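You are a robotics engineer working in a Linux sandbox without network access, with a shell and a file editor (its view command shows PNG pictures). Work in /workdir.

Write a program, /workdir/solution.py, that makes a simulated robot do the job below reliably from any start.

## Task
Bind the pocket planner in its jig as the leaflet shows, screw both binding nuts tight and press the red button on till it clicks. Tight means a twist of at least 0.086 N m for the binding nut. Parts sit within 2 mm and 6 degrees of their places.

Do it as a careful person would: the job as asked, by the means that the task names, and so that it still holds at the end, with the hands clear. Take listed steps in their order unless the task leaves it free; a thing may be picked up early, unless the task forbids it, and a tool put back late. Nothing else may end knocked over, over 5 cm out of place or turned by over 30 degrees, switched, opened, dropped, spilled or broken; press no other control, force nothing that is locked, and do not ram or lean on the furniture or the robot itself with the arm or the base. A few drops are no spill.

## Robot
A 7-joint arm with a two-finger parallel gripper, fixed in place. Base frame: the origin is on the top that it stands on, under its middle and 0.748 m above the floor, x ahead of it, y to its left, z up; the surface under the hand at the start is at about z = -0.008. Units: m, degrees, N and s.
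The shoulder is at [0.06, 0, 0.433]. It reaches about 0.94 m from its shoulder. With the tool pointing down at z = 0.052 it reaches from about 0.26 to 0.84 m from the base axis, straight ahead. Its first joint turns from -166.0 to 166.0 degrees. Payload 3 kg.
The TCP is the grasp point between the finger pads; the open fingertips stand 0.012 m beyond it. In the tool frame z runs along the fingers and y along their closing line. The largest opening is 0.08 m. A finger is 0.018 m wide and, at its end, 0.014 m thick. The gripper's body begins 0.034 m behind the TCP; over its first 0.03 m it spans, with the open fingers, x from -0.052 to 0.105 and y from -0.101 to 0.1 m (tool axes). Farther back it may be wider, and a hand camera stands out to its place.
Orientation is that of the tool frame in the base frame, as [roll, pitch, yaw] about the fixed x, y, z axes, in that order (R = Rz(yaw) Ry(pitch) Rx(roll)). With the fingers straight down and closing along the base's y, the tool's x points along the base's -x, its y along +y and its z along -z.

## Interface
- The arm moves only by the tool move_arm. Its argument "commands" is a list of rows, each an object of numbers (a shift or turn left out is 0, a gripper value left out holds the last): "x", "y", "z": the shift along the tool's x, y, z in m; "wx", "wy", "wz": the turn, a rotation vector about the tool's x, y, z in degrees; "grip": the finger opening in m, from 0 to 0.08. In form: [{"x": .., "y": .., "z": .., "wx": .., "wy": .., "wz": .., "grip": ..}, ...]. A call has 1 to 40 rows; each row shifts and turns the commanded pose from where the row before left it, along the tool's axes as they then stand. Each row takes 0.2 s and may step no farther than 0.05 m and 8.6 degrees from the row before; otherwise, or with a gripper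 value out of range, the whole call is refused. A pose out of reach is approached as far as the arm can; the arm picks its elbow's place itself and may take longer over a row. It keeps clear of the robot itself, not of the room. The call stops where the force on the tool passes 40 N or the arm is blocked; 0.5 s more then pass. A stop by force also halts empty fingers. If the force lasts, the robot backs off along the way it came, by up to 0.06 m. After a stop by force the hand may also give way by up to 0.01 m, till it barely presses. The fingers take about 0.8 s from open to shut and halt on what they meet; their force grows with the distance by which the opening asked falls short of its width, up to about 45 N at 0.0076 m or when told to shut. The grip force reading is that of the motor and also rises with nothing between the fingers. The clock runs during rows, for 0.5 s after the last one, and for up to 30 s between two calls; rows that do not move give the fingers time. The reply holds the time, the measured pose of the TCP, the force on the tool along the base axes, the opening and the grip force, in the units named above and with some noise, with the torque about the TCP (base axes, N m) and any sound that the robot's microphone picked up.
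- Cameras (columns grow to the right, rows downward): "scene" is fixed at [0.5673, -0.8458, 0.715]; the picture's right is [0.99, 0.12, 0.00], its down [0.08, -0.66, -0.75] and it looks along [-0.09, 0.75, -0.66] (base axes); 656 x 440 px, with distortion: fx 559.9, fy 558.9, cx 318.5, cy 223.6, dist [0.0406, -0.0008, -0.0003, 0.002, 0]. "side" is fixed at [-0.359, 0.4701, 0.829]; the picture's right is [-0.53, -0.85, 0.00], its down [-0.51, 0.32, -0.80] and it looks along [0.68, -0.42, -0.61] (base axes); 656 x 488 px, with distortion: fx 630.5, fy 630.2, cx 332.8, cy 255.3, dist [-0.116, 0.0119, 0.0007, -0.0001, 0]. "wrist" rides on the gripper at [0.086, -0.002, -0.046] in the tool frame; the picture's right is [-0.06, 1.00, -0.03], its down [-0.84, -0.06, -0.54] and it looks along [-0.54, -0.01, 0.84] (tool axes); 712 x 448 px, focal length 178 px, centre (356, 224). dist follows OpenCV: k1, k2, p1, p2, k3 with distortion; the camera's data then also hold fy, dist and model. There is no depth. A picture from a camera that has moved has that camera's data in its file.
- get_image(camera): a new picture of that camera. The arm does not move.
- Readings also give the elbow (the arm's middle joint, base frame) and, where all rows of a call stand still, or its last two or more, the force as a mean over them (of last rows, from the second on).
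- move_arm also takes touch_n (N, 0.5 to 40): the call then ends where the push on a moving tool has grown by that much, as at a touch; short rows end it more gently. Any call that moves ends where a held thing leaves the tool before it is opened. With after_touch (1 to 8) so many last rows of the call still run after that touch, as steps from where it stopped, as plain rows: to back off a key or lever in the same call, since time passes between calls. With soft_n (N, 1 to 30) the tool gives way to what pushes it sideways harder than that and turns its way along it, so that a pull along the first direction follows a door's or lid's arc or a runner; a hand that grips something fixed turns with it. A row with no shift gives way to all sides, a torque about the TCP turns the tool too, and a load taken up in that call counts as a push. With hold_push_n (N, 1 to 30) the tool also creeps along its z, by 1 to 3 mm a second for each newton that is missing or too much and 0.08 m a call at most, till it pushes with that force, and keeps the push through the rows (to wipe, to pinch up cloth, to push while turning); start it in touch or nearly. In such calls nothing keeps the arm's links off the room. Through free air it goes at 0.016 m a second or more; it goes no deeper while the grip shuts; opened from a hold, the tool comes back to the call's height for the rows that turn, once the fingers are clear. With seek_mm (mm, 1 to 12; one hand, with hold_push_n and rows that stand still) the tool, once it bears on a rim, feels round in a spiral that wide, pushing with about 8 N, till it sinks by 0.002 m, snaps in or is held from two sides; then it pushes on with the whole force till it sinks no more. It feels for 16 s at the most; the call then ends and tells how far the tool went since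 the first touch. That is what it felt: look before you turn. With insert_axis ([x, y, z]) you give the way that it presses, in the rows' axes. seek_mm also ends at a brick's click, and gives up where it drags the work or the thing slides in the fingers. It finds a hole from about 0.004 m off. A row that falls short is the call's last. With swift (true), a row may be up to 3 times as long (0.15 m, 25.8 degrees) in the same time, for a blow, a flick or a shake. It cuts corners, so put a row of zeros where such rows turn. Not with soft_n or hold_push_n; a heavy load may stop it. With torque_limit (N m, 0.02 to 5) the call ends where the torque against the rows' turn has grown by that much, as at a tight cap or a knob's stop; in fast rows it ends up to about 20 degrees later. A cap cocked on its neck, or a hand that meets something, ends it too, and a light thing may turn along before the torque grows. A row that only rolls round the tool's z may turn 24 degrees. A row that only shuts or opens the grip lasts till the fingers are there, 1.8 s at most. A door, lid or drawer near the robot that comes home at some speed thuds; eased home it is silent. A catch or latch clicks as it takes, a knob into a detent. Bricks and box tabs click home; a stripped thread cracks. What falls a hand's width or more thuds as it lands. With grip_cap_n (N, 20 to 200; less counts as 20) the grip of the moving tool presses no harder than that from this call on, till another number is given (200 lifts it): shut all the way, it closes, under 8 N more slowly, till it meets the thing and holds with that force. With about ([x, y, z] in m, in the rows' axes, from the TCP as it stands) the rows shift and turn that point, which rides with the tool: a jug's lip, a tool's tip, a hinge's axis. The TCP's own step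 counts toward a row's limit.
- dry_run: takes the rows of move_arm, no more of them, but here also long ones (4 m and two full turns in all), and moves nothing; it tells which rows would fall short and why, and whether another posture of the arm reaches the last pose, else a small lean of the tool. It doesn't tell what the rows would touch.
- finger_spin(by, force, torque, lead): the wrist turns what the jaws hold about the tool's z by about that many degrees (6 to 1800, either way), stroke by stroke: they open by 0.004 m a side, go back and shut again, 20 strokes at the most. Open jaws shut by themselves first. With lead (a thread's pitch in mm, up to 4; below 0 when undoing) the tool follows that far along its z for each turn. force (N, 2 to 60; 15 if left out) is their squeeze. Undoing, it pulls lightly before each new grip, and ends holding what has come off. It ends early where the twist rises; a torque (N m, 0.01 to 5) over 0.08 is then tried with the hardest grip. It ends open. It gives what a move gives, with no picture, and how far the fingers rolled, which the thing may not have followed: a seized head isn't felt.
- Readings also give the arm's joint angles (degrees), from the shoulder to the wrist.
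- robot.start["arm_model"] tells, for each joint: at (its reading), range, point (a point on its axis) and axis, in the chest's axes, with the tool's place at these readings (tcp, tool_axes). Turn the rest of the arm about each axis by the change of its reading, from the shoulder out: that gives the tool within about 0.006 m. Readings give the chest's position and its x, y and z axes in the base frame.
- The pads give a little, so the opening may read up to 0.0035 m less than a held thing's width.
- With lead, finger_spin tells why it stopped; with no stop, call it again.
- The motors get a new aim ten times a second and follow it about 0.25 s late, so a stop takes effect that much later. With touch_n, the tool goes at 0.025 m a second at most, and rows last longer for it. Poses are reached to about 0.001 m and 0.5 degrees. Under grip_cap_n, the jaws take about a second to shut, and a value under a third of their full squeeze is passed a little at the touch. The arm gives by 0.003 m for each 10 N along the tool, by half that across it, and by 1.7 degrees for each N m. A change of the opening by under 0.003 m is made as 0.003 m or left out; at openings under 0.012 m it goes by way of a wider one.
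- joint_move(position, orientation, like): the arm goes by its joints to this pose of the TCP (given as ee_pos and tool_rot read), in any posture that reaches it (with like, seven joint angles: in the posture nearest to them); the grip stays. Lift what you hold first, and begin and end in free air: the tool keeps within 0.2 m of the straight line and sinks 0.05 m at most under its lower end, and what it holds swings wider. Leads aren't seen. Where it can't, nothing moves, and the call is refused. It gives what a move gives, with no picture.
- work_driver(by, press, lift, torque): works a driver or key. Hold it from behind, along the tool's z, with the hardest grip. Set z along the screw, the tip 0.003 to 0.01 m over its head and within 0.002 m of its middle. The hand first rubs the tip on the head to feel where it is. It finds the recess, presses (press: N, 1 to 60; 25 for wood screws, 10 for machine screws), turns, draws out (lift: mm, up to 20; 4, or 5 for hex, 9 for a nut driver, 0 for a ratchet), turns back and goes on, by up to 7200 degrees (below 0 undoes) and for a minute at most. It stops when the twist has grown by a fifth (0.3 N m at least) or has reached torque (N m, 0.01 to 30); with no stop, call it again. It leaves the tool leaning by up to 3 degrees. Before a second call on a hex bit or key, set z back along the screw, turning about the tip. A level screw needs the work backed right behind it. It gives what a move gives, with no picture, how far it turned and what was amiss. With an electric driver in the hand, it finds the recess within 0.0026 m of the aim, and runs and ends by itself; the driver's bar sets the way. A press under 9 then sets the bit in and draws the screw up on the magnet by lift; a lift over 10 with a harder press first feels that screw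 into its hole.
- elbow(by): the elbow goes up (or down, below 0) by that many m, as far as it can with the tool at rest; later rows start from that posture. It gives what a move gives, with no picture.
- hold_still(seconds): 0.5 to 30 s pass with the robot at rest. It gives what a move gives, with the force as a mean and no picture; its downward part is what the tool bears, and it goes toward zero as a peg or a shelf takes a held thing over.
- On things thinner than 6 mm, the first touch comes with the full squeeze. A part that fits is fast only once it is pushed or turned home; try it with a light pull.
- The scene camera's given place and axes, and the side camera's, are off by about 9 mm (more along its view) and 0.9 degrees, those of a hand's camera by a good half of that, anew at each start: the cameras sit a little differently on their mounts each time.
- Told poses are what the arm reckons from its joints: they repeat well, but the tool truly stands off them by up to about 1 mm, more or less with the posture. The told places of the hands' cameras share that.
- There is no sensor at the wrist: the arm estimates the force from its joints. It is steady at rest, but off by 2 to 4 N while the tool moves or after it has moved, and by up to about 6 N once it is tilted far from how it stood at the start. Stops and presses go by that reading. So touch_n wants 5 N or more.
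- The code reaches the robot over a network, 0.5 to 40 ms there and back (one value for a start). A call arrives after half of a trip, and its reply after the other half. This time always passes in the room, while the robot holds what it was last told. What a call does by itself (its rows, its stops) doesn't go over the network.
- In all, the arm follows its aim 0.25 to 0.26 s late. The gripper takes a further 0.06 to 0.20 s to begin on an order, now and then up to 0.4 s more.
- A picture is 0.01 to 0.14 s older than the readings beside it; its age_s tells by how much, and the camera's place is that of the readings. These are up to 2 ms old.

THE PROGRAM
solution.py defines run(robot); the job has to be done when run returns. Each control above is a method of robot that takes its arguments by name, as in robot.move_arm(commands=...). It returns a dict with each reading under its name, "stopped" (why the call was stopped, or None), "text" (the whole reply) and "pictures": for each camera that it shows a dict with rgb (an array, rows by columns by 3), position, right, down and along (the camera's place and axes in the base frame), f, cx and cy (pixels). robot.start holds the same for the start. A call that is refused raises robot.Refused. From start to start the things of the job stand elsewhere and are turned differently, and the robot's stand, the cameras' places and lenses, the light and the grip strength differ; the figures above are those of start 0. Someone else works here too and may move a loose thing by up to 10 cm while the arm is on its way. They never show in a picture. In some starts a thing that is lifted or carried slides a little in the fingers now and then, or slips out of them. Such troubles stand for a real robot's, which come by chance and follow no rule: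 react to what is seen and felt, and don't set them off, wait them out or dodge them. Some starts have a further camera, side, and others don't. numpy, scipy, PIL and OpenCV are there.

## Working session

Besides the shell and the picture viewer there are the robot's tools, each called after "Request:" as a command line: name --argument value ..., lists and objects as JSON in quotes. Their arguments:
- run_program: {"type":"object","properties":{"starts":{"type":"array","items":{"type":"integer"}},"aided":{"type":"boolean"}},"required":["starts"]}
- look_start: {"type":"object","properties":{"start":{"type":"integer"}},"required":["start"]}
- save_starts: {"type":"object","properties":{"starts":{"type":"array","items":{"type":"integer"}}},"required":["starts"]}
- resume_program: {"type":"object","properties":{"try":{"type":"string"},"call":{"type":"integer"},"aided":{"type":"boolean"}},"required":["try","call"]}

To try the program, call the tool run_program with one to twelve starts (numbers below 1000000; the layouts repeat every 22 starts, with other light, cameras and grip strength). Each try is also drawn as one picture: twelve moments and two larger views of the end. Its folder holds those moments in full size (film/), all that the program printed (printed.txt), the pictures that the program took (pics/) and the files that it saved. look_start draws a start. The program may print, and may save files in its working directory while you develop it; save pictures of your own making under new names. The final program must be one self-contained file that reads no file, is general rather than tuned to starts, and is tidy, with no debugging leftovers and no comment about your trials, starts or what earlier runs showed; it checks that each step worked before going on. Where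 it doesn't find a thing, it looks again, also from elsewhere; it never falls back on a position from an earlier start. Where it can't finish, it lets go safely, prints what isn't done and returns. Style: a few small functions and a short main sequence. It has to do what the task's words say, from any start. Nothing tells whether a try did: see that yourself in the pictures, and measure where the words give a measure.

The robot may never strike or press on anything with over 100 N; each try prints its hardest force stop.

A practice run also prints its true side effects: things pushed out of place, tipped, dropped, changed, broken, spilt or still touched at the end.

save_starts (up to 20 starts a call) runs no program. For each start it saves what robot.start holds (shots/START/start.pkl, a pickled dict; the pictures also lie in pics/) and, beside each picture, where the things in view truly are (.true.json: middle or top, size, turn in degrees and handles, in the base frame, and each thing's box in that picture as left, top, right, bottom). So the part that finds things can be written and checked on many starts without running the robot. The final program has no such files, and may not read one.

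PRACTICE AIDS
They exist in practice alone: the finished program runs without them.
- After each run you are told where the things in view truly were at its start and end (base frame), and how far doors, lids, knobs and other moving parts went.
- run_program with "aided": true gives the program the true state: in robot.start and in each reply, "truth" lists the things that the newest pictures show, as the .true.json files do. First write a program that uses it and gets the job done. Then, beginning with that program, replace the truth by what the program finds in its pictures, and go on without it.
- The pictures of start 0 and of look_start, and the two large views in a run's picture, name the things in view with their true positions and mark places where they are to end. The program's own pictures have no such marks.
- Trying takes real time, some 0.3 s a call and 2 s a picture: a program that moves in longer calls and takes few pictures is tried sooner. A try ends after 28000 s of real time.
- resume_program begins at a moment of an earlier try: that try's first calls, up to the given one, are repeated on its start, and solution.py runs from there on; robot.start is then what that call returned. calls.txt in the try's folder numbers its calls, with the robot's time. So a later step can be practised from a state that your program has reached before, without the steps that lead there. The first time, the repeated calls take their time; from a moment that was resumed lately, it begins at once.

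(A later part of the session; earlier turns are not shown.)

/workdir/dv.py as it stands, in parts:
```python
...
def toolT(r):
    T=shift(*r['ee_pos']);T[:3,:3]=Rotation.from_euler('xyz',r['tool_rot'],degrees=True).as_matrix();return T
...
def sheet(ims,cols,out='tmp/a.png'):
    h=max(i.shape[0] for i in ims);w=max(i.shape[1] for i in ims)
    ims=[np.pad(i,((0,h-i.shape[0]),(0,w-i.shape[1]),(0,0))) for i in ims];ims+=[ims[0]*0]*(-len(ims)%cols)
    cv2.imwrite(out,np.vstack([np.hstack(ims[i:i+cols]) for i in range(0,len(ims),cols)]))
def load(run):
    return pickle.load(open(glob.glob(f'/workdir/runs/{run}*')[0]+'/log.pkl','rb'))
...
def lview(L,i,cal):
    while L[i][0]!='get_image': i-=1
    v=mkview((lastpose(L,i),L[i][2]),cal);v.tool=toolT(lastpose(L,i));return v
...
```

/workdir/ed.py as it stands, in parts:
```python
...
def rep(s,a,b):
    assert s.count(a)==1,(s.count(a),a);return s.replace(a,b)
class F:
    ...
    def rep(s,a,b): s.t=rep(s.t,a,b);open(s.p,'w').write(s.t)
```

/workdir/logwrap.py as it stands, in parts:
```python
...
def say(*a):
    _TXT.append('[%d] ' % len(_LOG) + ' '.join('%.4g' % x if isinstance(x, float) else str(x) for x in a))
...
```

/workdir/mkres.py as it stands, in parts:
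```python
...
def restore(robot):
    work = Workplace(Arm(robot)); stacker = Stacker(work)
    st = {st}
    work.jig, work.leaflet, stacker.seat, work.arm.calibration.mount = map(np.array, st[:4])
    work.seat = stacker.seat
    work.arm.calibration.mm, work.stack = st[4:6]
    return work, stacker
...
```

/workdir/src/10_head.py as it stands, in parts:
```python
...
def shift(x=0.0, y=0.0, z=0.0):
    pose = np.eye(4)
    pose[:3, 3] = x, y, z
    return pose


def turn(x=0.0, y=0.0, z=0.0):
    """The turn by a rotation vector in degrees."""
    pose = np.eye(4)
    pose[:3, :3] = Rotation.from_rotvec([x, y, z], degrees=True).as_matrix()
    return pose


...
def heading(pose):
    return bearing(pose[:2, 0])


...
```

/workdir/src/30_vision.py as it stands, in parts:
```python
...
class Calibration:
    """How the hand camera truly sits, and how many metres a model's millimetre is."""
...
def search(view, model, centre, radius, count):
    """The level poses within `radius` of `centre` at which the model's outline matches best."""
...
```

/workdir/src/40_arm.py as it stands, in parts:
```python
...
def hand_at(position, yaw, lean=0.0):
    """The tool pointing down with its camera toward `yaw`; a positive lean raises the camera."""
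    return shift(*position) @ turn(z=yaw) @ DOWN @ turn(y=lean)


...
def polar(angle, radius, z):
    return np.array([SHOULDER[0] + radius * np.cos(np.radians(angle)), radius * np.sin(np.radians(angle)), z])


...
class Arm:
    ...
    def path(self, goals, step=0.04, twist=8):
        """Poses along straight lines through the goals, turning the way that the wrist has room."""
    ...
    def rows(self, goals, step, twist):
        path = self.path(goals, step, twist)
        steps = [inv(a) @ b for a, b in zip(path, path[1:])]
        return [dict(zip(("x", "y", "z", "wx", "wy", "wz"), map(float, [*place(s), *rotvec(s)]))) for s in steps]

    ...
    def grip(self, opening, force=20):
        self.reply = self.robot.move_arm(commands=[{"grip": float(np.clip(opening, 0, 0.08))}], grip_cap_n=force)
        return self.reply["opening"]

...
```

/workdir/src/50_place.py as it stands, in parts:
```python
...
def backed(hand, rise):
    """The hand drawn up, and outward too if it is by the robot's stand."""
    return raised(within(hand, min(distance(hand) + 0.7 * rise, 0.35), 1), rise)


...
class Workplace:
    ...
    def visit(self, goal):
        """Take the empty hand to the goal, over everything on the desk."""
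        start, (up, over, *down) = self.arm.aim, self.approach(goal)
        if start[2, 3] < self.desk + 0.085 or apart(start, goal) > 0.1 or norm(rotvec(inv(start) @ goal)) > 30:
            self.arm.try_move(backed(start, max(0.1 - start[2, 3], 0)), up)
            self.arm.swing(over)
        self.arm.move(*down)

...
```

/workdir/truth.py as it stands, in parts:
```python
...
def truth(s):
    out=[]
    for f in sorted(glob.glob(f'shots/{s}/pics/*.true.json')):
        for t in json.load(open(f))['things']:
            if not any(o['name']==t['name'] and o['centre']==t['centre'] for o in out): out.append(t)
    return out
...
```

```bash
cd /workdir && cat src/60_sheets.py src/90_main.py e5.py logwrap.py
```

```text
# ---------------------------------------------------------------- stacking the sheets

Grasp = namedtuple("Grasp", "side offset lean roll skew")
MARGIN = 0.008


def grasps(stances, rolls, skews):
    """Ways to pinch a sheet across its width, the plainest first. A stance is an offset and a lean toward one end."""
    found = {Grasp(side, end * offset, -end * lean * side // 90, a * roll, b * skew)
             for side, (offset, lean), roll, skew in product((-90, 90), stances, rolls, skews)
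             for end, a, b in product((1, -1), repeat=3)}
    return sorted(found, key=lambda g: (g.side / 180 + abs(np.array(g[1:])) @ [0.09, 0.14, 0.5, 0.2], g))


NEAT_STANCES = [(0, 0), (12, 0), (23, 0), (23, 10), (23, 20)]
NEAT_GRASPS = grasps(NEAT_STANCES, (0, 4, 8, 12), (0,))
ROUGH_GRASPS = grasps(NEAT_STANCES + [(34, 10), (34, 22), (39, 34)], (0, 5, 10, 15), (0, 14, 26))
DITHER = np.array([(0, 0), (0, 0), (1, 0), (-0.5, 0.9), (-0.5, -0.9), (0, 0), (-1, 0), (0.5, 0.9), (0.5, -0.9),
                   (1.5, 0.9), (-1.5, 0.9), (0, -1.7), (0, 1.7), (1.5, -0.9), (-1.5, -0.9)]) * 0.0007


class Stacker:
    """Fetches the sheets and lays them in the jig."""

    def __init__(self, work):
        self.work, self.arm = work, work.arm
        self.seat, self.spare = np.eye(4), []

    def stack_pose(self, height):
        return self.work.jig @ self.seat @ shift(z=height * self.work.mm)

    def recognise(self, view, sheet, expected):
        """The pose of the loose sheet of this kind that a close view shows nearest to where it is expected."""
        guesses = both_ways([expected, *search(view, PAGE, place(expected), 0.12, 5)])
        tilts = [turn(x, y) for x, y in ((0, 0), (14, 0), (-14, 0), (0, 14), (0, -14))]
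        fits = [fit([view], sheet.model, guess @ tilt, tilt=15, reach=8) for guess in guesses for tilt in tilts]
        say('    recognise', sorted({(int(apart(f.pose, expected) * 200) * 5, int(f.body * 20) * 5, int(f.detail * 10) * 10) for f in fits if f.body > .7}))
        fits = [found for found in fits if found.body > 0.7 and found.detail > 0.45
                and self.work.colour_of(sheet_tint(view, found.pose)[0]) == sheet.colour]
        return max(fits, key=lambda found: quality(found) - 5 * apart(found.pose, expected)).pose if fits else None

    def find(self, sheet):
        """Look for a sheet where its kind was last seen, and over the whole desk if it isn't there."""
        work = self.work
        for swing in 0, 10, -10, None:
            for expected in [pose for colour, pose in work.loose if colour == sheet.colour]:
                pose = self.recognise(work.view_of(expected), sheet, expected)
                if pose is not None:
                    work.loose = [entry for entry in work.loose if apart(entry[1], pose) > 0.02]
                    return pose
            if swing is not None:
                seen = work.sheets_in(work.overview(swing))
                work.loose = [(work.colour_of(tint), found.pose) for found, tint in seen]
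        raise Trouble(f"the {sheet.name} is not to be seen")

    def opening(self, grasp):
        skew = np.radians(abs(grasp.skew))
        return min(56 * self.work.mm / np.cos(skew) + 0.018 * np.tan(skew) + MARGIN, 0.08)

    def hand_for(self, sheet, pose, grasp, neighbours):
        """The tool's pose for a grasp, or None if there is no room for it."""
        work, mm, top = self.work, self.work.mm, sheet.model[0].top
        hand = (pose @ shift(0, grasp.offset * mm, top * mm) @ turn(z=grasp.side + grasp.skew) @ DOWN
                @ turn(y=grasp.lean) @ turn(x=grasp.roll) @ shift(z=-FINGERTIP))
        hand = raised(hand, -28 * mm * abs(hand[:3, 1] @ pose[:3, 2]))
        floor = apply(pose, prism_corners(sheet.model[0]) * mm)[:, 2].min() - 0.007 * self.on_riser(pose)
        tips = apply(hand, fingers(self.opening(grasp)).reshape(-1, 3))
        sink = min(0.0035, tips[:, 2].min() - floor)
        hand, tips = raised(hand, -sink), tips - [0, 0, sink]
        boxes = [(work.jig, JIG[0])] + [(other, PAGE[0]) for other in neighbours]
        bumps = any(((abs(local[:, :2]) < box.outline.max(0) + 1).all(1) & (local[:, 2] < box.top)).any()
                    for other, box in boxes for local in [apply(inv(other), tips) / mm])
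        highest = apply(inv(hand) @ pose, np.vstack([prism_corners(prism) for prism in sheet.model]) * mm)[:, 2].min()
        roomy = apply(hand, BRACKETS)[:, 2].min() > work.desk + 0.024 and highest > -0.0345 and work.clear(hand)
        return hand if sink > 0.0012 and roomy and not bumps and not overstretched(hand) else None

    def on_riser(self, pose):
        return slant(pose) < 2 and abs(pose[2, 3] - self.work.desk - 0.017) < 0.004

    def plan(self, sheet, pose, choices, goals):
        """The first grasp with which the arm can take the sheet to one of the goals."""
        for neighbours in [other for _, other in self.work.loose], []:
            for grasp in choices:
                hand = self.hand_for(sheet, pose, grasp, neighbours)
                if hand is None:
                    continue
                ends = [(goal, goal @ inv(pose) @ hand) for goal in goals]
                way = self.work.approach(hand)
                for goal, end in ends if self.arm.reaches(*way) else ():
                    if self.work.clear(end) and self.arm.reaches(*way, *self.work.route(hand, end)):
                        say('  plan', grasp, 'r', distance(pose), 'tilt', np.degrees(pose[2, :2]), 'z', (pose[2, 3] - self.work.desk) / self.work.mm)
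                        return grasp, hand, goal
        return None

    def pick(self, sheet, pose, grasp, hand):
        """Pinch the sheet after a last look at it; gives its pose in the tool's frame."""
        arm = self.arm
        arm.grip(self.opening(grasp))
        self.work.visit(backed(hand, 0.04))
        found = fit([arm.look()], sheet.model, pose, rise=0.002, tilt=1)
        say('    hover', err(found.pose, pose), found.body, found.detail)
        if found.body < 0.6:
            raise Trouble(f"the {sheet.name} has moved")
        hand = found.pose @ inv(pose) @ hand
        arm.move(raised(hand, 0.012))
        if not arm.feel(hand):
            arm.move(raised(arm.aim, 0.0004))
        if abs(arm.grip(0) - 58 * self.work.mm) > 0.012:
            raise Trouble(f"the fingers missed the {sheet.name}")
        return inv(arm.pose) @ found.pose

    def see_held(self, view, sheet, held):
        """Measure anew how the sheet sits in the fingers, and blot it out of the view."""
        hand = self.arm.pose
        found = fit([view], sheet.model, hand @ held, tilt=5)
        if found.body < 0.8:
            guesses = [hand @ held @ shift(y=slide) @ turn(z=skew) @ turn(x=dip)
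                       for slide, skew, dip in product((0, 0.008, -0.008), (0, 12, -12, 24, -24), (0, 12, -12))]
            found = max((fit([view], sheet.model, guess, tilt=15, reach=12) for guess in guesses), key=quality)
        say('    held', err(inv(hand) @ found.pose, held), found.body, found.detail)
        if found.body < 0.5:
            raise Trouble(f"the {sheet.name} is not seen in the fingers")
        for prism in slab(28, 59, 0, sheet.model[0].top), *sheet.model:
            view.paint(view.hidden, apply(found.pose, prism_corners(prism) * self.work.mm), 5)
        return inv(hand) @ found.pose

    def put_down(self, held, pose):
        self.work.carry(raised(pose, 0.012) @ inv(held))
        self.arm.feel(pose @ inv(held))
        self.release()

    def release(self):
        self.arm.grip(self.arm.reply["opening"] + MARGIN)
        self.arm.move(raised(self.arm.aim, 0.04))

    def fetch(self, sheet):
        """Get the sheet into a neat grasp, by way of a free riser if it lies awkwardly."""
        for _ in range(3):
            pose = self.find(sheet)
            neat = self.plan(sheet, pose, NEAT_GRASPS, [self.stack_pose(self.work.stack)])
            plan = neat or self.plan(sheet, pose, ROUGH_GRASPS, both_ways(self.spare))
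            if not plan:
                break
            held = self.pick(sheet, pose, *plan[:2])
            if neat:
                if self.on_riser(pose):
                    self.spare = sorted(self.spare + [levelled(pose)], key=lambda p: abs(distance(p) - 0.5))[:3]
                return held
            self.arm.move(raised(self.arm.aim, 0.03))
            self.put_down(self.see_held(self.arm.look(), sheet, held), plan[2])
            self.work.loose.append((sheet.colour, plan[2]))
        raise Trouble(f"the {sheet.name} is out of reach")

    def line_up(self, sheet, held, height, dither):
        """Hold the sheet level and exactly over its place; gives how it sits in the fingers."""
        for _ in range(4):
            self.arm.settle(shift(*dither) @ self.stack_pose(height) @ inv(held))
            held = self.look_down(sheet, held)
            miss = inv(shift(*dither) @ self.stack_pose(height)) @ self.arm.pose @ held
            say('    lined', err(miss, np.eye(4)))
            if norm(place(miss)[:2]) < 0.0005 and norm(rotvec(miss)) < 1:
                break
        return held

    def look_down(self, sheet, held):
        """Measure the held sheet and the jig, going higher if the jig isn't where it was."""
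        for rise in 0.05, 0.12, None:
            view = self.arm.look()
            held = self.see_held(view, sheet, held)
            if self.work.see_jig(view):
                return held
            if rise:
                self.work.carry(hand_at(place(self.arm.aim) + [0, 0, rise], heading(self.arm.aim), 150 * rise))
        raise Trouble("the jig is not to be seen")

    def lower(self, held, entry):
        """Lower the sheet to the stack, easing it past the posts' shoulders; false if it is blocked."""
        arm = self.arm
        tips = apply(arm.pose, fingers(arm.reply["opening"])[:, ::4].reshape(-1, 3))[:, 2].min()
        bottom = min((arm.pose @ held)[2, 3], tips if self.work.stack else tips + 0.007)
        goal = raised(arm.aim, self.stack_pose(self.work.stack)[2, 3] + 0.0006 - bottom)
        for _ in range(5):
            arm.feel(goal)
            left = arm.pose[2, 3] - goal[2, 3]
            say('    lower left', left * 1e3, 'depth', (self.stack_pose(entry)[2, 3] - (arm.pose @ held)[2, 3]) * 1e3)
            if left < 0.002:
                return True
            if (arm.pose @ held)[2, 3] > self.stack_pose(entry - 4)[2, 3]:
                return False
            arm.stir(raised(goal, left + 0.002))
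        return False

    def lay(self, sheet, held):
        """Carry the sheet to the jig and lower it between the guides or onto the posts."""
        entry = POST_TOP if self.work.stack else GUIDE_TOP
        self.work.carry(self.stack_pose(60) @ inv(held))
        held = self.look_down(sheet, held)
        self.work.carry(self.stack_pose(60) @ inv(held))
        for dither in DITHER:
            held = self.line_up(sheet, held, entry + 4, dither)
            above = self.arm.aim
            if self.lower(held, entry):
                held = self.see_held(self.arm.look(), sheet, held)
                miss = inv(self.stack_pose(self.work.stack)) @ self.arm.pose @ held
                say('    down', err(miss, np.eye(4)))
                if slant(miss) < (3 if self.work.stack else 1.7):
                    return self.release()
            self.arm.move(raised(self.arm.aim, above[2, 3] - self.arm.aim[2, 3]), step=0.005)
        raise Trouble(f"the {sheet.name} does not go into its place")

    def check(self, sheet):
        """Whether the sheet lies flat in its place; notes where the posts stand in the jig."""
        work, top = self.work, self.work.stack + sheet.model[0].top
        view = work.view_of(work.jig, heading(work.jig) - 90)
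        work.see_jig(view)
        found = fit([view], sheet.model, self.stack_pose(work.stack), tilt=5, reach=4)
        miss = inv(self.stack_pose(work.stack)) @ found.pose
        standing = fit([view], posts(top), self.stack_pose(0), rise=0, reach=2)
        say('    check', err(miss, np.eye(4)), found.body, found.detail, np.sort([norm(t - sheet_tint(view, found.pose)[0]) for t in work.tints.values()])[:2], 'posts', err(standing.pose, work.jig)[[0, 1, 5]], standing.body, standing.detail)
        colour = work.colour_of(sheet_tint(view, found.pose)[0])
        if found.body < 0.6 or colour != sheet.colour or norm(place(miss)[:2]) > 0.004 or abs(heading(miss)) > 3:
            return False
        if standing.detail > 0.45 and apart(standing.pose, work.jig) < 0.0013:
            self.seat = inv(work.jig) @ standing.pose
        if miss[2, 3] < 0.002 and slant(miss) < 2:
            return True
        spot = self.stack_pose(top) @ shift(-0.012)
        felt = work.touch(place(spot), heading(self.arm.aim)) - spot[2, 3]
        say('    tamp', felt * 1e3)
        return felt < 0.0015

    def add(self, sheet):
        for _ in range(4):
            try:
                say('==', sheet.name)
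                self.lay(sheet, self.fetch(sheet))
            except Trouble as trouble:
                say('TROUBLE', trouble)
                if self.arm.reply["gripper_force"] > 10 and self.arm.reply["opening"] > .04:
                    break
            if self.check(sheet):
                self.work.stack += sheet.model[0].top
                return
        raise Trouble(f"the {sheet.name} is not in the jig")


def run(robot):
    work = Workplace(Arm(robot))
    order = work.survey()
    stacker = Stacker(work)
    sheets = [Part("back cover", "cover", BACK)]
    for colour in order:
        sheets += [Part("page block", "page", PAGE), Part(f"{colour} divider", colour, DIVIDER)]
    for sheet in sheets + [Part("front cover", "cover", FRONT)]:
        stacker.add(sheet)
    say('STATE', repr([a.tolist() for a in (work.jig, work.leaflet, stacker.seat, work.arm.calibration.mount)] + [float(work.mm), work.stack]))
def run(robot):
    work = Workplace(Arm(robot)); work.survey(); arm = work.arm
    say('STATE', repr([a.tolist() for a in (work.jig, work.leaflet, np.eye(4), work.arm.calibration.mount)] + [float(work.mm), work.stack]))
    work.view_of(work.jig @ shift(0, -0.16, -0.02), None, 0.16)
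    rng = np.random.default_rng(0)
    for t in [t for t in _LOG[-1][2]['truth'] if t['name'] in ('binding nut', 'cover button')]:
        g = shift(*np.array(t['centre'][:2]) + rng.normal(0, .002, 2), work.desk + 0.005)
        work.view_of(g, None, 0.085); work.view_of(g, None, 0.085, 0.04)


# ---- development logging (not part of the final program)
import pickle as _pk, traceback as _tb
np.set_printoptions(suppress=True, linewidth=200, precision=2)
_LOG, _TXT = [], []
def say(*a):
    _TXT.append('[%d] ' % len(_LOG) + ' '.join('%.4g' % x if isinstance(x, float) else str(x) for x in a))
class _Spy:
    def __init__(s, r):
        s.r, s.start, s.Refused = r, r.start, r.Refused
        _LOG.append(('start', {}, r.start))
    def __getattr__(s, n):
        def f(**k):
            o = getattr(s.r, n)(**k); _LOG.append((n, k, o))
            if o.get('stopped'): say('   STOP', n, o['stopped'][:150], o.get('ft_force'))
            if o.get('heard'): say('   SOUND', o['heard'])
            return o
        return f
def truth_now(name, near=(0, 0, 0)):
    for n, k, o in reversed(_LOG):
        c = [t for t in o.get('truth') or [] if t['name'] == name]
        if c: return min(c, key=lambda t: norm(np.array(t['centre']) - near))
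_run = run
def run(robot):
    _LOG.clear(); _TXT.clear()
    try: _run(_Spy(robot))
    except Exception: say(_tb.format_exc()); print(_tb.format_exc()[-300:])
    open('log.txt', 'w').write('\n'.join(_TXT) + '\n'); _pk.dump(_LOG, open('log.pkl', 'wb'))
def err(a, b):
    d = inv(b) @ a; return np.r_[place(d) * 1e3, rotvec(d)]
```

```bash
cd /workdir; cat dv.py ed.py sm.sh mkres.py e4.py pics.py truth.py
```

```text
"""offline helpers: loads src/*.py into this namespace"""
import glob,pickle,time,sys,json,os
for _f in sorted(glob.glob('/workdir/src/[0-8]*.py')): exec(compile(open(_f).read(),_f,'exec'))
say=print
np.set_printoptions(suppress=True,linewidth=200,precision=3)
def toolT(r):
    T=shift(*r['ee_pos']);T[:3,:3]=Rotation.from_euler('xyz',r['tool_rot'],degrees=True).as_matrix();return T
def hblocks(T,w):
    B=[[(x,s*(w/2+y),z) for x in(-.0095,.0095) for y,z in((0,.012),(.014,.012),(0,-.04),(.028,-.04))] for s in(1,-1)]
    B.append(list(product((-.03,.02),(-.1,.1),(-.033,-.04))))
    return [apply(T,b) for b in B]
def mkview(l,cal): return View(l[1]['pictures']['wrist'],cal,hblocks(toolT(l[0]),l[0]['opening']))
def overlay(v,items,k=2,box=None):
    im=cv2.resize(v.rgb[...,::-1],None,fx=k,fy=k,interpolation=cv2.INTER_CUBIC);U=[]
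    for model,pose in items:
        P,Dn,db,nu=model_edges(v,model,pose)
        if not len(P): continue
        _,off,_=find_edges(v,P,Dn,1.5)
        for u,o,d in zip(v.pixels(P),off,db):
            U.append(u);cv2.circle(im,tuple(np.round(((u+.5)*k-.5)*16).astype(int)),12,(0,255,0) if abs(o)<.9+d else (255,0,255),-1,cv2.LINE_AA,4)
    if box:
        c=(np.min(U,0)+np.max(U,0))/2*k if U else np.array(im.shape[1::-1])/2
        im=cv2.getRectSubPix(im,box,tuple(np.round(c)+.5))
    return im
def sheet(ims,cols,out='tmp/a.png'):
    h=max(i.shape[0] for i in ims);w=max(i.shape[1] for i in ims)
    ims=[np.pad(i,((0,h-i.shape[0]),(0,w-i.shape[1]),(0,0))) for i in ims];ims+=[ims[0]*0]*(-len(ims)%cols)
    cv2.imwrite(out,np.vstack([np.hstack(ims[i:i+cols]) for i in range(0,len(ims),cols)]))
def load(run):
    return pickle.load(open(glob.glob(f'/workdir/runs/{run}*')[0]+'/log.pkl','rb'))
def lastpose(L,i):
    while 'ee_pos' not in L[i][2] or L[i][0]=='dry_run': i-=1
    return L[i][2]
def lview(L,i,cal):
    while L[i][0]!='get_image': i-=1
    v=mkview((lastpose(L,i),L[i][2]),cal);v.tool=toolT(lastpose(L,i));return v
def err(a,b):
    d=inv(b)@a; return np.r_[place(d)*1e3,rotvec(d)].round(2)
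def state(run):
    st=eval([l for l in open(glob.glob(f'/workdir/runs/{run}*')[0]+'/log.txt') if 'STATE' in l][0].split('STATE ')[1])
    c=Calibration();c.mount=np.array(st[3]);c.mm=st[4];return c,np.array(st[0])
def crop(v,p,k=5,w=56):
    u=v.pixels(np.array(p));im=cv2.resize(v.rgb[...,::-1],None,fx=k,fy=k,interpolation=cv2.INTER_CUBIC)
    return cv2.getRectSubPix(im,(w*k,w*k),tuple(np.round(u*k)+.5))
def cut(s,a,b,new):
    i=s.index(a);j=s.index(b,i) if b else len(s);return s[:i]+new+s[j:]
def rep(s,a,b):
    assert s.count(a)==1,(s.count(a),a);return s.replace(a,b)
class F:
    def __init__(s,n):
        import glob;s.p=glob.glob(f'/workdir/src/{n}*')[0];s.t=open(s.p).read()
    def cut(s,a,b,new): s.t=cut(s.t,a,b,new);open(s.p,'w').write(s.t)
    def rep(s,a,b): s.t=rep(s.t,a,b);open(s.p,'w').write(s.t)
#!/bin/sh
# short summary of a run's logs
for d in runs/$1*; do echo "--- $d: sheets $(grep -c '\] ==' $d/log.txt), calls $(tail -1 $d/calls.txt | cut -c1-30)"; grep -E 'TROUBLE|untangle|Trouble:|Error|left the tool|SOUND|STATE|DONE|Refused' $d/log.txt | cut -c1-${2:-130} | head -${3:-8}; done
"""python3 mkres.py RUN exp.py : build solution.py that restores the STATE of RUN"""
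import sys,glob
st=[l for l in open(f'runs/{sys.argv[1]}/log.txt') if 'STATE' in l][0].split('STATE ')[1]
src=''.join(open(f).read() for f in sorted(glob.glob('src/[0-8]*.py')))
src+=f'''
def restore(robot):
    work = Workplace(Arm(robot)); stacker = Stacker(work)
    st = {st}
    work.jig, work.leaflet, stacker.seat, work.arm.calibration.mount = map(np.array, st[:4])
    work.seat = stacker.seat
    work.arm.calibration.mm, work.stack = st[4:6]
    return work, stacker
'''
open('solution.py','w').write(src+open(sys.argv[2]).read()+open('logwrap.py').read())
def run(robot):
    work, st = restore(robot); arm = work.arm; mm = work.mm
    yaw = heading(work.jig) - 90
    arm.grip(0.08)
    work.view_of(work.jig @ shift(0, -0.15, -0.02), yaw, 0.14)
    nut = shift(0.455, 0.2, 0.0)
    for spin in 0, 90, 180, 270:
        work.visit(hand_at(place(nut) + [0, 0, 0.05], yaw + spin)); arm.look()
    work.view_of(nut, yaw, 0.06)
    say(truth_now('binding nut', (.455, .2, 0)))
from dv import *
L=load(sys.argv[1]);idx=[int(a) for a in sys.argv[2:]] or [i for i in range(len(L)) if L[i][0]=='get_image'][:6]
print(idx);sheet([lview(L,i,Calibration()).rgb[...,::-1] for i in idx],2)
import json,glob,pickle,numpy as np
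def truth(s):
    out=[]
    for f in sorted(glob.glob(f'shots/{s}/pics/*.true.json')):
        for t in json.load(open(f))['things']:
            if not any(o['name']==t['name'] and o['centre']==t['centre'] for o in out): out.append(t)
    return out
if __name__=='__main__':
  for s in range(32):
    T=truth(s); d=pickle.load(open(f'shots/{s}/start.pkl','rb'))
    g=lambda n:[t for t in T if t['name']==n]
    j=g('binding jig')[0]; b=g('back cover')
    b=b[0] if b else None
    r=[np.hypot(*t['centre'][:2]) for t in T]
    print(s,len(T),list(d['pictures'])[2:],'ee',d['ee_pos'],d['tool_rot'][2],'jig',j['centre'],j['size'],j['yaw'],j['foot_top_z'],'back',b and (b['centre'],b['size'],b['yaw'],b['tilt']),'r %.2f %.2f'%(min(r),max(r)), [ (t['name'],t['tilt']) for t in T if t['tilt'] and t['name']!='back cover'])
```

View /workdir/start0/pics/000_scene.png

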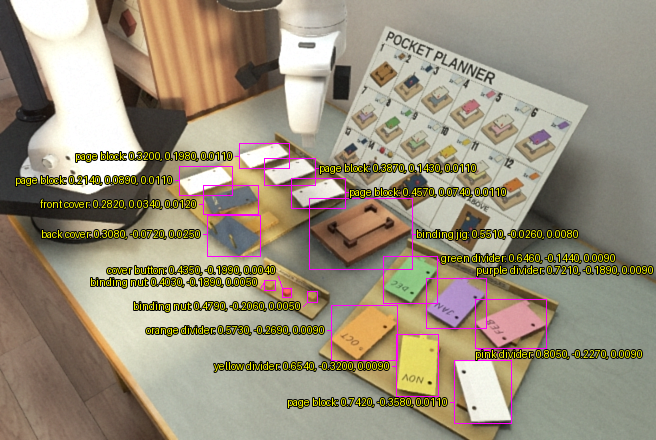

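```bash
cd /workdir && python3 - <<'E'
from ed import F
f=F('50'); f.rep("start[2, 3] < self.desk + 0.085","start[2, 3] < 0.075")
E
cat src/[0-8]*.py e5.py logwrap.py > solution.py
```

```text
(no output)
```

Request:
run_program --starts '[20]' --aided true

```text
start 20: the program ran to its end; ended at 82 s after 52 calls; force stops 0; side effects: none; picture: runs/021_start20/film.png
truly, at the start (base frame, m): binding jig middle [0.323, 0.322, 0.016], turned -88.0 degrees; back cover middle [0.14, 0.463, 0.029], turned -47.0 degrees; page block middle [0.306, 0.695, 0.017], turned 114.0 degrees; pink divider middle [0.406, -0.002, 0.016], turned 119.0 degrees; page block middle [0.317, 0.612, 0.017], turned 120.0 degrees; purple divider middle [0.249, 0.037, 0.016], turned -69.0 degrees; page block middle [0.33, 0.523, 0.017], turned 106.0 degrees; green divider middle [0.219, 0.114, 0.016], turned -73.0 degrees; page block middle [0.272, -0.046, 0.017], turned -56.0 degrees; yellow divider middle [0.355, 0.158, 0.016], turned 87.0 degrees; page block middle [0.189, 0.592, 0.017], turned -63.0 degrees; orange divider middle [0.38, 0.073, 0.016], turned -64.0 degrees; front cover middle [0.175, 0.683, 0.018], turned -77.0 degrees; binding nut middle [0.16, 0.346, 0.014], turned 46.0 degrees; binding nut middle [0.164, 0.23, 0.014], turned -134.0 degrees; cover button middle [0.172, 0.268, 0.013], turned 12.0 degrees
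truly, at the end (base frame, m): binding jig middle [0.323, 0.322, 0.016], turned -88.0 degrees; back cover middle [0.14, 0.463, 0.029], turned -47.0 degrees; page block middle [0.306, 0.695, 0.017], turned 114.0 degrees; pink divider middle [0.406, -0.002, 0.016], turned 119.0 degrees; page block middle [0.317, 0.612, 0.017], turned 120.0 degrees; purple divider middle [0.249, 0.037, 0.016], turned -69.0 degrees; page block middle [0.33, 0.523, 0.017], turned 106.0 degrees; green divider middle [0.219, 0.114, 0.016], turned -73.0 degrees; page block middle [0.272, -0.046, 0.017], turned -56.0 degrees; yellow divider middle [0.355, 0.158, 0.016], turned 87.0 degrees; page block middle [0.189, 0.592, 0.017], turned -63.0 degrees; orange divider middle [0.38, 0.073, 0.016], turned -64.0 degrees; front cover middle [0.175, 0.683, 0.018], turned -77.0 degrees; binding nut middle [0.16, 0.346, 0.014], turned 46.0 degrees; binding nut middle [0.164, 0.23, 0.014], turned -134.0 degrees; cover button middle [0.172, 0.268, 0.013], turned 12.0 degrees
```

```bash
cd /workdir && cut -c1-170 runs/021*/log.txt | tail -12; python3 - <<'E'
from dv import *
L=load('021');idx=[i for i in range(len(L)) if L[i][0]=='get_image'][-7:]
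print(idx);sheet([lview(L,i,Calibration()).rgb[...,::-1] for i in idx[:6]],2)
E
python3 - <<'E'
import sys;sys.path.insert(0,'/workdir')
from truth import *
for s in range(32):
    T=truth(s);j=[t for t in T if t['name']=='binding jig'][0]
    print(s,'jig',np.round(j['centre'][:2],2),[(t['name'][-3:],*np.round(t['centre'],3).tolist(),t['tilt']) for t in T if t['name'] in('binding nut','cover button')])
E
```

```text
[1] work 17
[6]     jig [ 4.85 -0.6   4.52 -0.03] 0.9591 0.9116
[9]    STOP move_arm stopped in row 29: the force on the tool changed by as much as was asked; the commanded pose now lies on the row's line, as far along as the tool got
[21] cal 0.9808 [323.34 321.79  27.8 ] [-4.68 -0.88  9.96] [-0.27 -0.01 -0.22] [0.96 0.99 1.   0.98 0.99 0.97 0.12 0.18 0.13 0.16 0.05 0.24]
[30] leaflet 307 (np.float64(-83.37910503829258), np.float64(29.6764334877071), array([-0.05, -0.13,  0.03]))
[30] read 0.3833 [0 1 2 3 4]
[30] stock 12 [('cover', 86, 50, 0.27), ('cover', 95, 70, 0.31), ('page', 100, 100, 0.17), ('page', 96, 100, 0.15), ('page', 95, 100, 0.17), ('page', 96, 97, 0.17), ('pag
[30] STATE [[[0.034095292683357134, 0.999418586487582, 0.0, 0.3233396513095913], [-0.999418586487582, 0.034095292683357134, 0.0, 0.3217932470161162], [0.0, 0.0, 1.0, 0.02
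[33, 35, 38, 43, 46, 49, 52]
0 jig [ 0.55 -0.03] [('nut', 0.403, -0.189, 0.005, 0), ('nut', 0.479, -0.206, 0.005, 0), ('ton', 0.435, -0.199, 0.004, 0)]
1 jig [ 0.52 -0.12] [('nut', 0.336, -0.19, 0.007, 0), ('nut', 0.372, -0.254, 0.007, 0), ('ton', 0.401, -0.275, 0.006, 0)]
2 jig [0.47 0.03] [('nut', 0.383, 0.166, 0.008, 0), ('nut', 0.301, 0.139, 0.008, 0), ('ton', 0.345, 0.168, 0.007, 0)]
3 jig [0.39 0.35] [('nut', 0.357, 0.185, 0.014, 0), ('nut', 0.406, 0.201, 0.014, 0), ('ton', 0.438, 0.184, 0.013, 0)]
4 jig [0.45 0.39] [('nut', 0.422, 0.23, 0.004, 0), ('nut', 0.551, 0.246, -0.004, 0), ('ton', 0.495, 0.213, 0.003, 0)]
5 jig [ 0.33 -0.43] [('nut', 0.152, -0.365, 0.007, 0), ('nut', 0.171, -0.395, 0.007, 0), ('ton', 0.148, -0.444, 0.006, 0)]
6 jig [0.26 0.36] [('nut', 0.107, 0.378, 0.007, 0), ('nut', 0.127, 0.293, 0.007, 0), ('ton', 0.107, 0.341, 0.006, 0)]
7 jig [ 0.53 -0.07] [('nut', 0.389, -0.138, 0.009, 0), ('nut', 0.449, -0.186, 0.009, 0), ('ton', 0.403, -0.175, 0.008, 0)]
8 jig [ 0.36 -0.24] [('nut', 0.152, -0.205, 0.012, 0), ('nut', 0.154, -0.282, 0.012, 0), ('ton', 0.177, -0.253, 0.011, 0)]
9 jig [0.36 0.38] [('nut', 0.33, 0.243, 0.01, 0), ('nut', 0.408, 0.241, 0.01, 0), ('ton', 0.361, 0.233, 0.009, 0)]
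10 jig [0.47 0.32] [('nut', 0.431, 0.138, 0.009, 0), ('nut', 0.526, 0.13, 0.009, 0), ('ton', 0.495, 0.135, 0.008, 0)]
11 jig [ 0.43 -0.1 ] [('nut', 0.351, 0.078, 0.008, 0), ('nut', 0.321, 0.048, 0.008, 0), ('ton', 0.301, 0.01, 0.007, 0)]
12 jig [0.48 0.3 ] [('nut', 0.459, 0.16, 0.011, 0), ('nut', 0.561, 0.169, 0.011, 0), ('ton', 0.512, 0.164, 0.01, 0)]
13 jig [0.52 0.24] [('nut', 0.445, 0.083, 0.004, 0), ('nut', 0.512, 0.084, 0.004, 0), ('ton', 0.555, 0.098, 0.003, 0)]
14 jig [0.4  0.37] [('nut', 0.364, 0.222, 0.007, 0), ('nut', 0.455, 0.224, 0.007, 0), ('ton', 0.399, 0.218, 0.006, 0)]
15 jig [ 0.54 -0.04] [('nut', 0.372, -0.132, 0.013, 0), ('nut', 0.418, -0.204, 0.013, 0), ('ton', 0.395, -0.161, 0.012, 0)]
16 jig [0.35 0.38] [('nut', 0.308, 0.193, -0.004, 0), ('nut', 0.38, 0.244, 0.004, 0), ('ton', 0.419, 0.233, 0.003, 0)]
17 jig [ 0.54 -0.05] [('nut', 0.412, -0.074, 0.007, 0), ('nut', 0.465, -0.179, 0.007, 0), ('ton', 0.418, -0.199, -0.002, 0)]
18 jig [0.48 0.24] [('nut', 0.444, 0.06, 0.013, 0), ('nut', 0.492, 0.077, 0.013, 0), ('ton', 0.56, 0.05, 0.012, 0)]
19 jig [0.39 0.38] [('nut', 0.367, 0.237, 0.011, 0), ('nut', 0.455, 0.2, 0.006, 90), ('ton', 0.401, 0.248, 0.01, 0)]
20 jig [0.32 0.32] [('nut', 0.16, 0.346, 0.014, 0), ('nut', 0.164, 0.23, 0.014, 0), ('ton', 0.172, 0.268, 0.013, 0)]
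21 jig [0.35 0.3 ] [('nut', 0.18, 0.357, -0.004, 0), ('nut', 0.231, 0.4, 0.004, 0), ('ton', 0.226, 0.308, 0.003, 0)]
22 jig [ 0.55 -0.03] [('nut', 0.403, -0.189, 0.005, 0), ('nut', 0.479, -0.206, 0.005, 0), ('ton', 0.435, -0.199, 0.004, 0)]
23 jig [ 0.52 -0.12] [('nut', 0.336, -0.189, 0.007, 0), ('nut', 0.372, -0.254, 0.007, 0), ('ton', 0.401, -0.275, 0.006, 0)]
24 jig [0.47 0.03] [('nut', 0.383, 0.166, 0.008, 0), ('nut', 0.301, 0.139, 0.008, 0), ('ton', 0.345, 0.168, 0.007, 0)]
25 jig [0.39 0.35] [('nut', 0.357, 0.185, 0.014, 0), ('nut', 0.406, 0.201, 0.014, 0), ('ton', 0.438, 0.184, 0.013, 0)]
26 jig [0.45 0.39] [('nut', 0.422, 0.23, 0.004, 0), ('nut', 0.551, 0.246, -0.004, 0), ('ton', 0.495, 0.213, 0.003, 0)]
27 jig [ 0.33 -0.43] [('nut', 0.152, -0.365, 0.007, 0), ('nut', 0.171, -0.395, 0.007, 0), ('ton', 0.148, -0.444, 0.006, 0)]
28 jig [0.26 0.36] [('nut', 0.107, 0.378, 0.007, 0), ('nut', 0.127, 0.293, 0.007, 0), ('ton', 0.107, 0.341, 0.006, 0)]
29 jig [ 0.53 -0.07] [('nut', 0.389, -0.138, 0.009, 0), ('nut', 0.449, -0.186, 0.009, 0), ('ton', 0.403, -0.175, 0.008, 0)]
30 jig [ 0.36 -0.24] [('nut', 0.152, -0.205, 0.012, 0), ('nut', 0.154, -0.282, 0.012, 0), ('ton', 0.177, -0.253, 0.011, 0)]
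31 jig [0.36 0.38] [('nut', 0.33, 0.243, 0.01, 0), ('nut', 0.408, 0.241, 0.01, 0), ('ton', 0.361, 0.233, 0.009, 0)]
```

View /workdir/tmp/a.png

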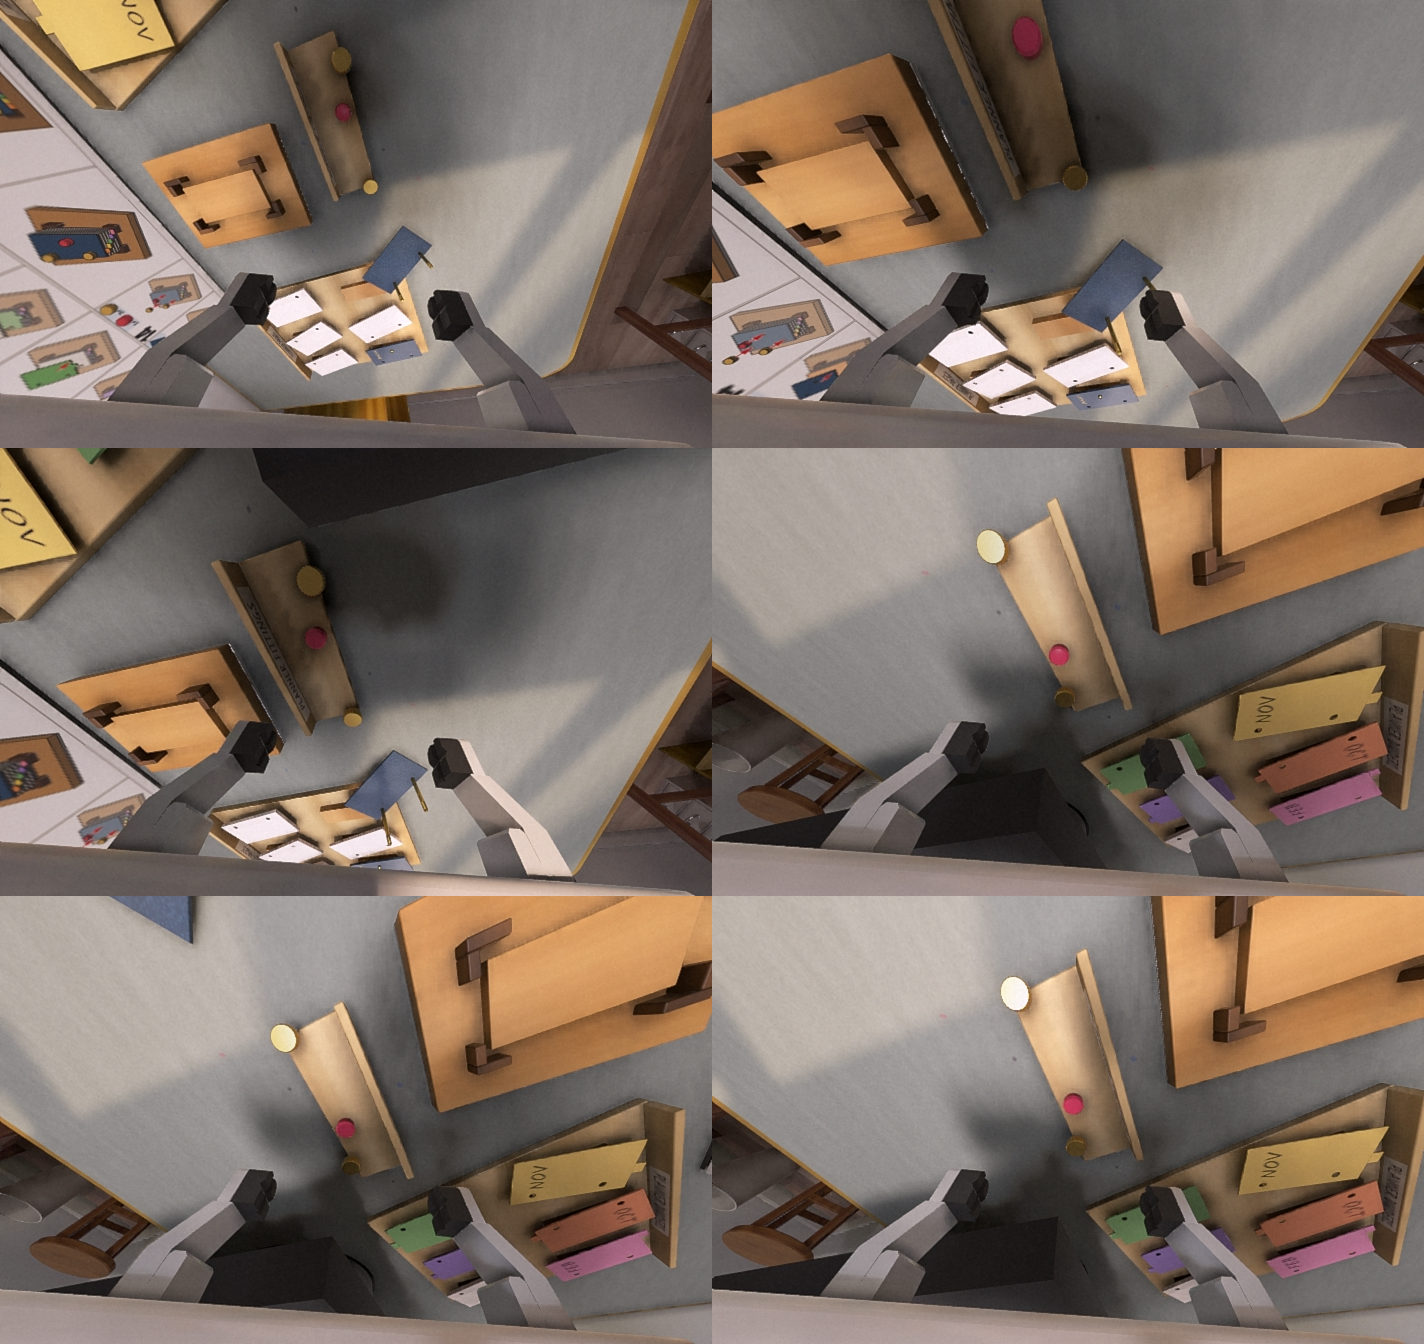

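```bash
cd /workdir && cat > e6.py <<'E'
def run(robot):
    work, st = restore(robot); arm = work.arm; mm = work.mm
    nut = np.array([0.164, 0.23, work.desk + 0.008])
    arm.grip(0.024)
    for yaw in range(0, 360, 15):
        work.visit(hand_at(polar(65, 0.34, 0.18), yaw))
        ok = []
        for lean in (-20, -14, -7, 0, 15, 25, 35):
            for roll in (-15, 0, 15):
                hand = hand_at(nut + [0, 0, 0.007], yaw, lean) @ turn(x=roll) @ shift(z=-0.0075)
                t = robot.dry_run(commands=arm.rows([backed(hand, 0.08), hand], 0.2, 30))["text"]
                if "fall short" not in t: ok.append((lean, roll))
                elif 'another posture' in t and 'no clear' not in t: ok.append((lean, roll, '?'))
                last = t
        say(yaw, ok)
    say(last)
E
python3 mkres.py 021_start20 e6.py
```

```text
(no output)
```

Request:
resume_program --try "021_start20" --call 51

```text
start 20: the program ran to its end; ended at 112 s after 246 calls; force stops 0; side effects: none; picture: runs/022_start20/film.png
truly, at the start (base frame, m): binding jig middle [0.323, 0.322, 0.016], turned -88.0 degrees; back cover middle [0.14, 0.463, 0.029], turned -47.0 degrees; page block middle [0.306, 0.695, 0.017], turned 114.0 degrees; pink divider middle [0.406, -0.002, 0.016], turned 119.0 degrees; page block middle [0.317, 0.612, 0.017], turned 120.0 degrees; purple divider middle [0.249, 0.037, 0.016], turned -69.0 degrees; page block middle [0.33, 0.523, 0.017], turned 106.0 degrees; green divider middle [0.219, 0.114, 0.016], turned -73.0 degrees; page block middle [0.272, -0.046, 0.017], turned -56.0 degrees; yellow divider middle [0.355, 0.158, 0.016], turned 87.0 degrees; page block middle [0.189, 0.592, 0.017], turned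 -63.0 degrees; orange divider middle [0.38, 0.073, 0.016], turned -64.0 degrees; front cover middle [0.175, 0.683, 0.018], turned -77.0 degrees; binding nut middle [0.16, 0.346, 0.014], turned 46.0 degrees; binding nut middle [0.164, 0.23, 0.014], turned -134.0 degrees; cover button middle [0.172, 0.268, 0.013], turned 12.0 degrees
truly, at the end (base frame, m): binding jig middle [0.323, 0.322, 0.016], turned -88.0 degrees; back cover middle [0.14, 0.463, 0.029], turned -47.0 degrees; page block middle [0.306, 0.695, 0.017], turned 114.0 degrees; pink divider middle [0.406, -0.002, 0.016], turned 119.0 degrees; page block middle [0.317, 0.612, 0.017], turned 120.0 degrees; purple divider middle [0.249, 0.037, 0.016], turned -69.0 degrees; page block middle [0.33, 0.523, 0.017], turned 106.0 degrees; green divider middle [0.219, 0.114, 0.016], turned -73.0 degrees; page block middle [0.272, -0.046, 0.017], turned -56.0 degrees; yellow divider middle [0.355, 0.158, 0.016], turned 87.0 degrees; page block middle [0.189, 0.592, 0.017], turned -63.0 degrees; orange divider middle [0.38, 0.073, 0.016], turned -64.0 degrees; front cover middle [0.175, 0.683, 0.018], turned -77.0 degrees; binding nut middle [0.16, 0.346, 0.014], turned 46.0 degrees; binding nut middle [0.164, 0.23, 0.014], turned -134.0 degrees; cover button middle [0.172, 0.268, 0.013], turned 12.0 degrees
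0.18), yaw))
    ~~~~~~~~~~^^^^^^^^^^^^^^^^^^^^^^^^^^^^^^^^^^^^^
  File "solution.py", line 716, in visit
    self.arm.move(*down)
    ~~~~~~~~~~~~~^^^^^^^
  File "solution.py", line 490, in move
    raise Trouble(self.reply["stopped"] or "the arm fell short")
<run_path>.Trouble: the arm fell short
```

```bash
cd /workdir && cut -c1-400 runs/022*/log.txt
```

```text
[26] 0 [(-20, -15), (-14, -15), (-7, -15)]
[48] 15 [(-20, -15), (-14, -15), (-7, -15)]
[70] 30 []
[92] 45 []
[114] 60 []
[136] 75 [(-20, 15), (-14, 15), (-7, 15), (0, 15)]
[158] 90 [(-20, 0), (-20, 15), (-14, 0), (-14, 15), (-7, 0), (-7, 15)]
[180] 105 [(-20, 15)]
[202] 120 []
[224] 135 []
[246] 150 []
[247] Traceback (most recent call last):
  File "solution.py", line 1027, in run
    try: _run(_Spy(robot))
         ~~~~^^^^^^^^^^^^^
  File "solution.py", line 990, in run
    work.visit(hand_at(polar(65, 0.34, 0.18), yaw))
    ~~~~~~~~~~^^^^^^^^^^^^^^^^^^^^^^^^^^^^^^^^^^^^^
  File "solution.py", line 716, in visit
    self.arm.move(*down)
    ~~~~~~~~~~~~~^^^^^^^
  File "solution.py", line 490, in move
    raise Trouble(self.reply["stopped"] or "the arm fell short")
<run_path>.Trouble: the arm fell short
```

```bash
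cd /workdir && python3 - <<'E'
from dv import *
L=load('022')
for i,(n,k,o) in enumerate(L):
    if n in('move_arm','joint_move'): print(i,n,len(k.get('commands',[])),round(heading(toolT(o))),o['ee_pos'],o['joint angles'])
E
grep -h "held \[" runs/01[0-5]*/log.txt | python3 -c "
import sys,re,numpy as np
for l in sys.stdin:
    v=np.array(re.search(r'held \[(.*)\]',l).group(1).split(),float)
    if abs(v[1])>1.5 or abs(v[3:]).max()>5: print(l.strip()[:100])" | head -30; grep -h -B3 -A2 "left the tool" runs/01*/log.txt | cut -c1-200 | head -30
```

```text
1 move_arm 1 68 [0.1862, 0.3054, 0.0901] [36.6, 28.8, 17.2, 146.3, -139.2, 7.2, -57.7]
2 move_arm 4 68 [0.186, 0.3056, 0.179] [77.8, 7.9, -27.5, 161.8, -88.8, -7.2, -107.4]
3 joint_move 0 0 [0.2039, 0.3082, 0.1801] [65.4, 1.9, -0.5, 166.2, 0.4, 12.0, -115.5]
4 move_arm 2 0 [0.2037, 0.3082, 0.1801] [65.5, 1.9, -0.5, 166.2, 0.3, 12.0, -115.4]
26 move_arm 4 15 [0.2038, 0.3082, 0.18] [64.2, 1.9, 0.7, 166.2, -0.1, 12.0, -129.8]
48 move_arm 4 30 [0.2035, 0.3084, 0.1799] [63.0, 1.9, 1.9, 166.2, -0.5, 12.0, -144.7]
70 move_arm 4 45 [0.2035, 0.3084, 0.1799] [61.7, 1.9, 3.2, 166.2, -0.8, 11.9, -159.3]
92 move_arm 4 60 [0.2038, 0.3083, 0.1798] [60.3, 2.0, 4.4, 166.2, -1.1, 11.8, -174.1]
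114 move_arm 4 75 [0.2036, 0.3085, 0.1797] [59.1, 2.0, 5.6, 166.3, -1.3, 11.8, -188.8]
136 move_arm 4 90 [0.2035, 0.3086, 0.1797] [57.7, 2.0, 6.9, 166.3, -1.5, 11.7, -203.9]
158 move_arm 4 105 [0.2036, 0.3079, 0.18] [3.4, 3.9, 57.2, 166.1, -15.9, 12.1, -208.9]
180 move_arm 4 120 [0.2043, 0.3083, 0.18] [-13.5, 9.0, 69.2, 164.5, -35.4, 14.9, -209.9]
202 move_arm 4 135 [0.2034, 0.3079, 0.1797] [-24.9, 21.2, 75.3, 161.5, -59.0, 24.0, -208.9]
224 move_arm 4 149 [0.2022, 0.3092, 0.1794] [-35.8, 61.2, 81.1, 158.6, -87.5, 60.6, -208.7]
246 move_arm 4 149 [0.2023, 0.3091, 0.1794] [-35.8, 61.2, 81.1, 158.6, -87.5, 60.5, -208.7]
[88]     held [ 0.57  1.59 -0.55  0.66  0.89  0.62] 0.7807 0.6731
[134]     held [ -2.42 -15.09   2.02  -9.63  -5.43 -18.61] 0.7222 0.9167
[137]     held [-2.04 14.29  2.8  14.44  6.83 18.67] 0.9327 0.9792
[144]     held [-12.3   15.07   1.41  -9.41  -2.96 -35.51] 0.6754 1
[147]     held [-8.   -2.35 -2.95  4.42 -6.95  5.26] 0.4769 1
[99]     recognise [(0, 100, 10), (0, 100, 100), (85, 70, 10), (85, 75, 10), (90, 70, 10), (95, 75, 10), (95, 75, 20), (95, 100, 0), (95, 100, 100), (100, 70, 20), (100, 75, 20)]
[101]   plan Grasp(side=-90, offset=0, lean=0, roll=0, skew=0) r 0.381 tilt [-0.29  0.33] z 17.44
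[104]     hover [ 0.15 -0.3  -0.18 -0.39 -0.09  0.08] 0.9549 0.8475
[109]    STOP move_arm stopped in row 27: the held thing left the tool; the commanded pose is now the measured one [-0.2, 1.5, -0.4]
[109] TROUBLE stopped in row 27: the held thing left the tool; the commanded pose is now the measured one
[111]     jig [-0.18  0.08  0.   -0.  ] 0.8318 0.75
[111]     check [ 0.13  0.54 -1.   -0.74  0.09  0.33] 0.8361 0.7708 pink posts [-0.13  0.74  0.09] 0.4 0.6889
--
[67]     recognise [(0, 100, 0), (0, 100, 100), (10, 70, 10), (10, 70, 20), (10, 75, 0), (10, 75, 10), (85, 70, 0), (85, 70, 10), (90, 95, 40), (90, 100, 0), (90, 100, 10), (90, 100, 30), (90, 100, 80
[69]   plan Grasp(side=-90, offset=0, lean=0, roll=0, skew=0) r 0.4019 tilt [-0.52 -0.49] z 19.35
[74]     hover [ 0.4  -0.13 -0.56  0.16 -0.25 -0.08] 0.9931 0.8983
[78]    STOP move_arm stopped in row 11: the held thing left the tool; the commanded pose is now the measured one [-1.7, 0.1, 1.1]
[78] TROUBLE stopped in row 11: the held thing left the tool; the commanded pose is now the measured one
[82]     jig [ 0.12 -0.13  0.    0.03] 0.8955 0.9565
[82]     check [ 1.03 -0.89 -1.55 -1.02  0.77 -0.03] 0.9016 0.25 [0.11 1.08] posts [ 0.6   0.18 -0.08] 0.6531 0.6429
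```

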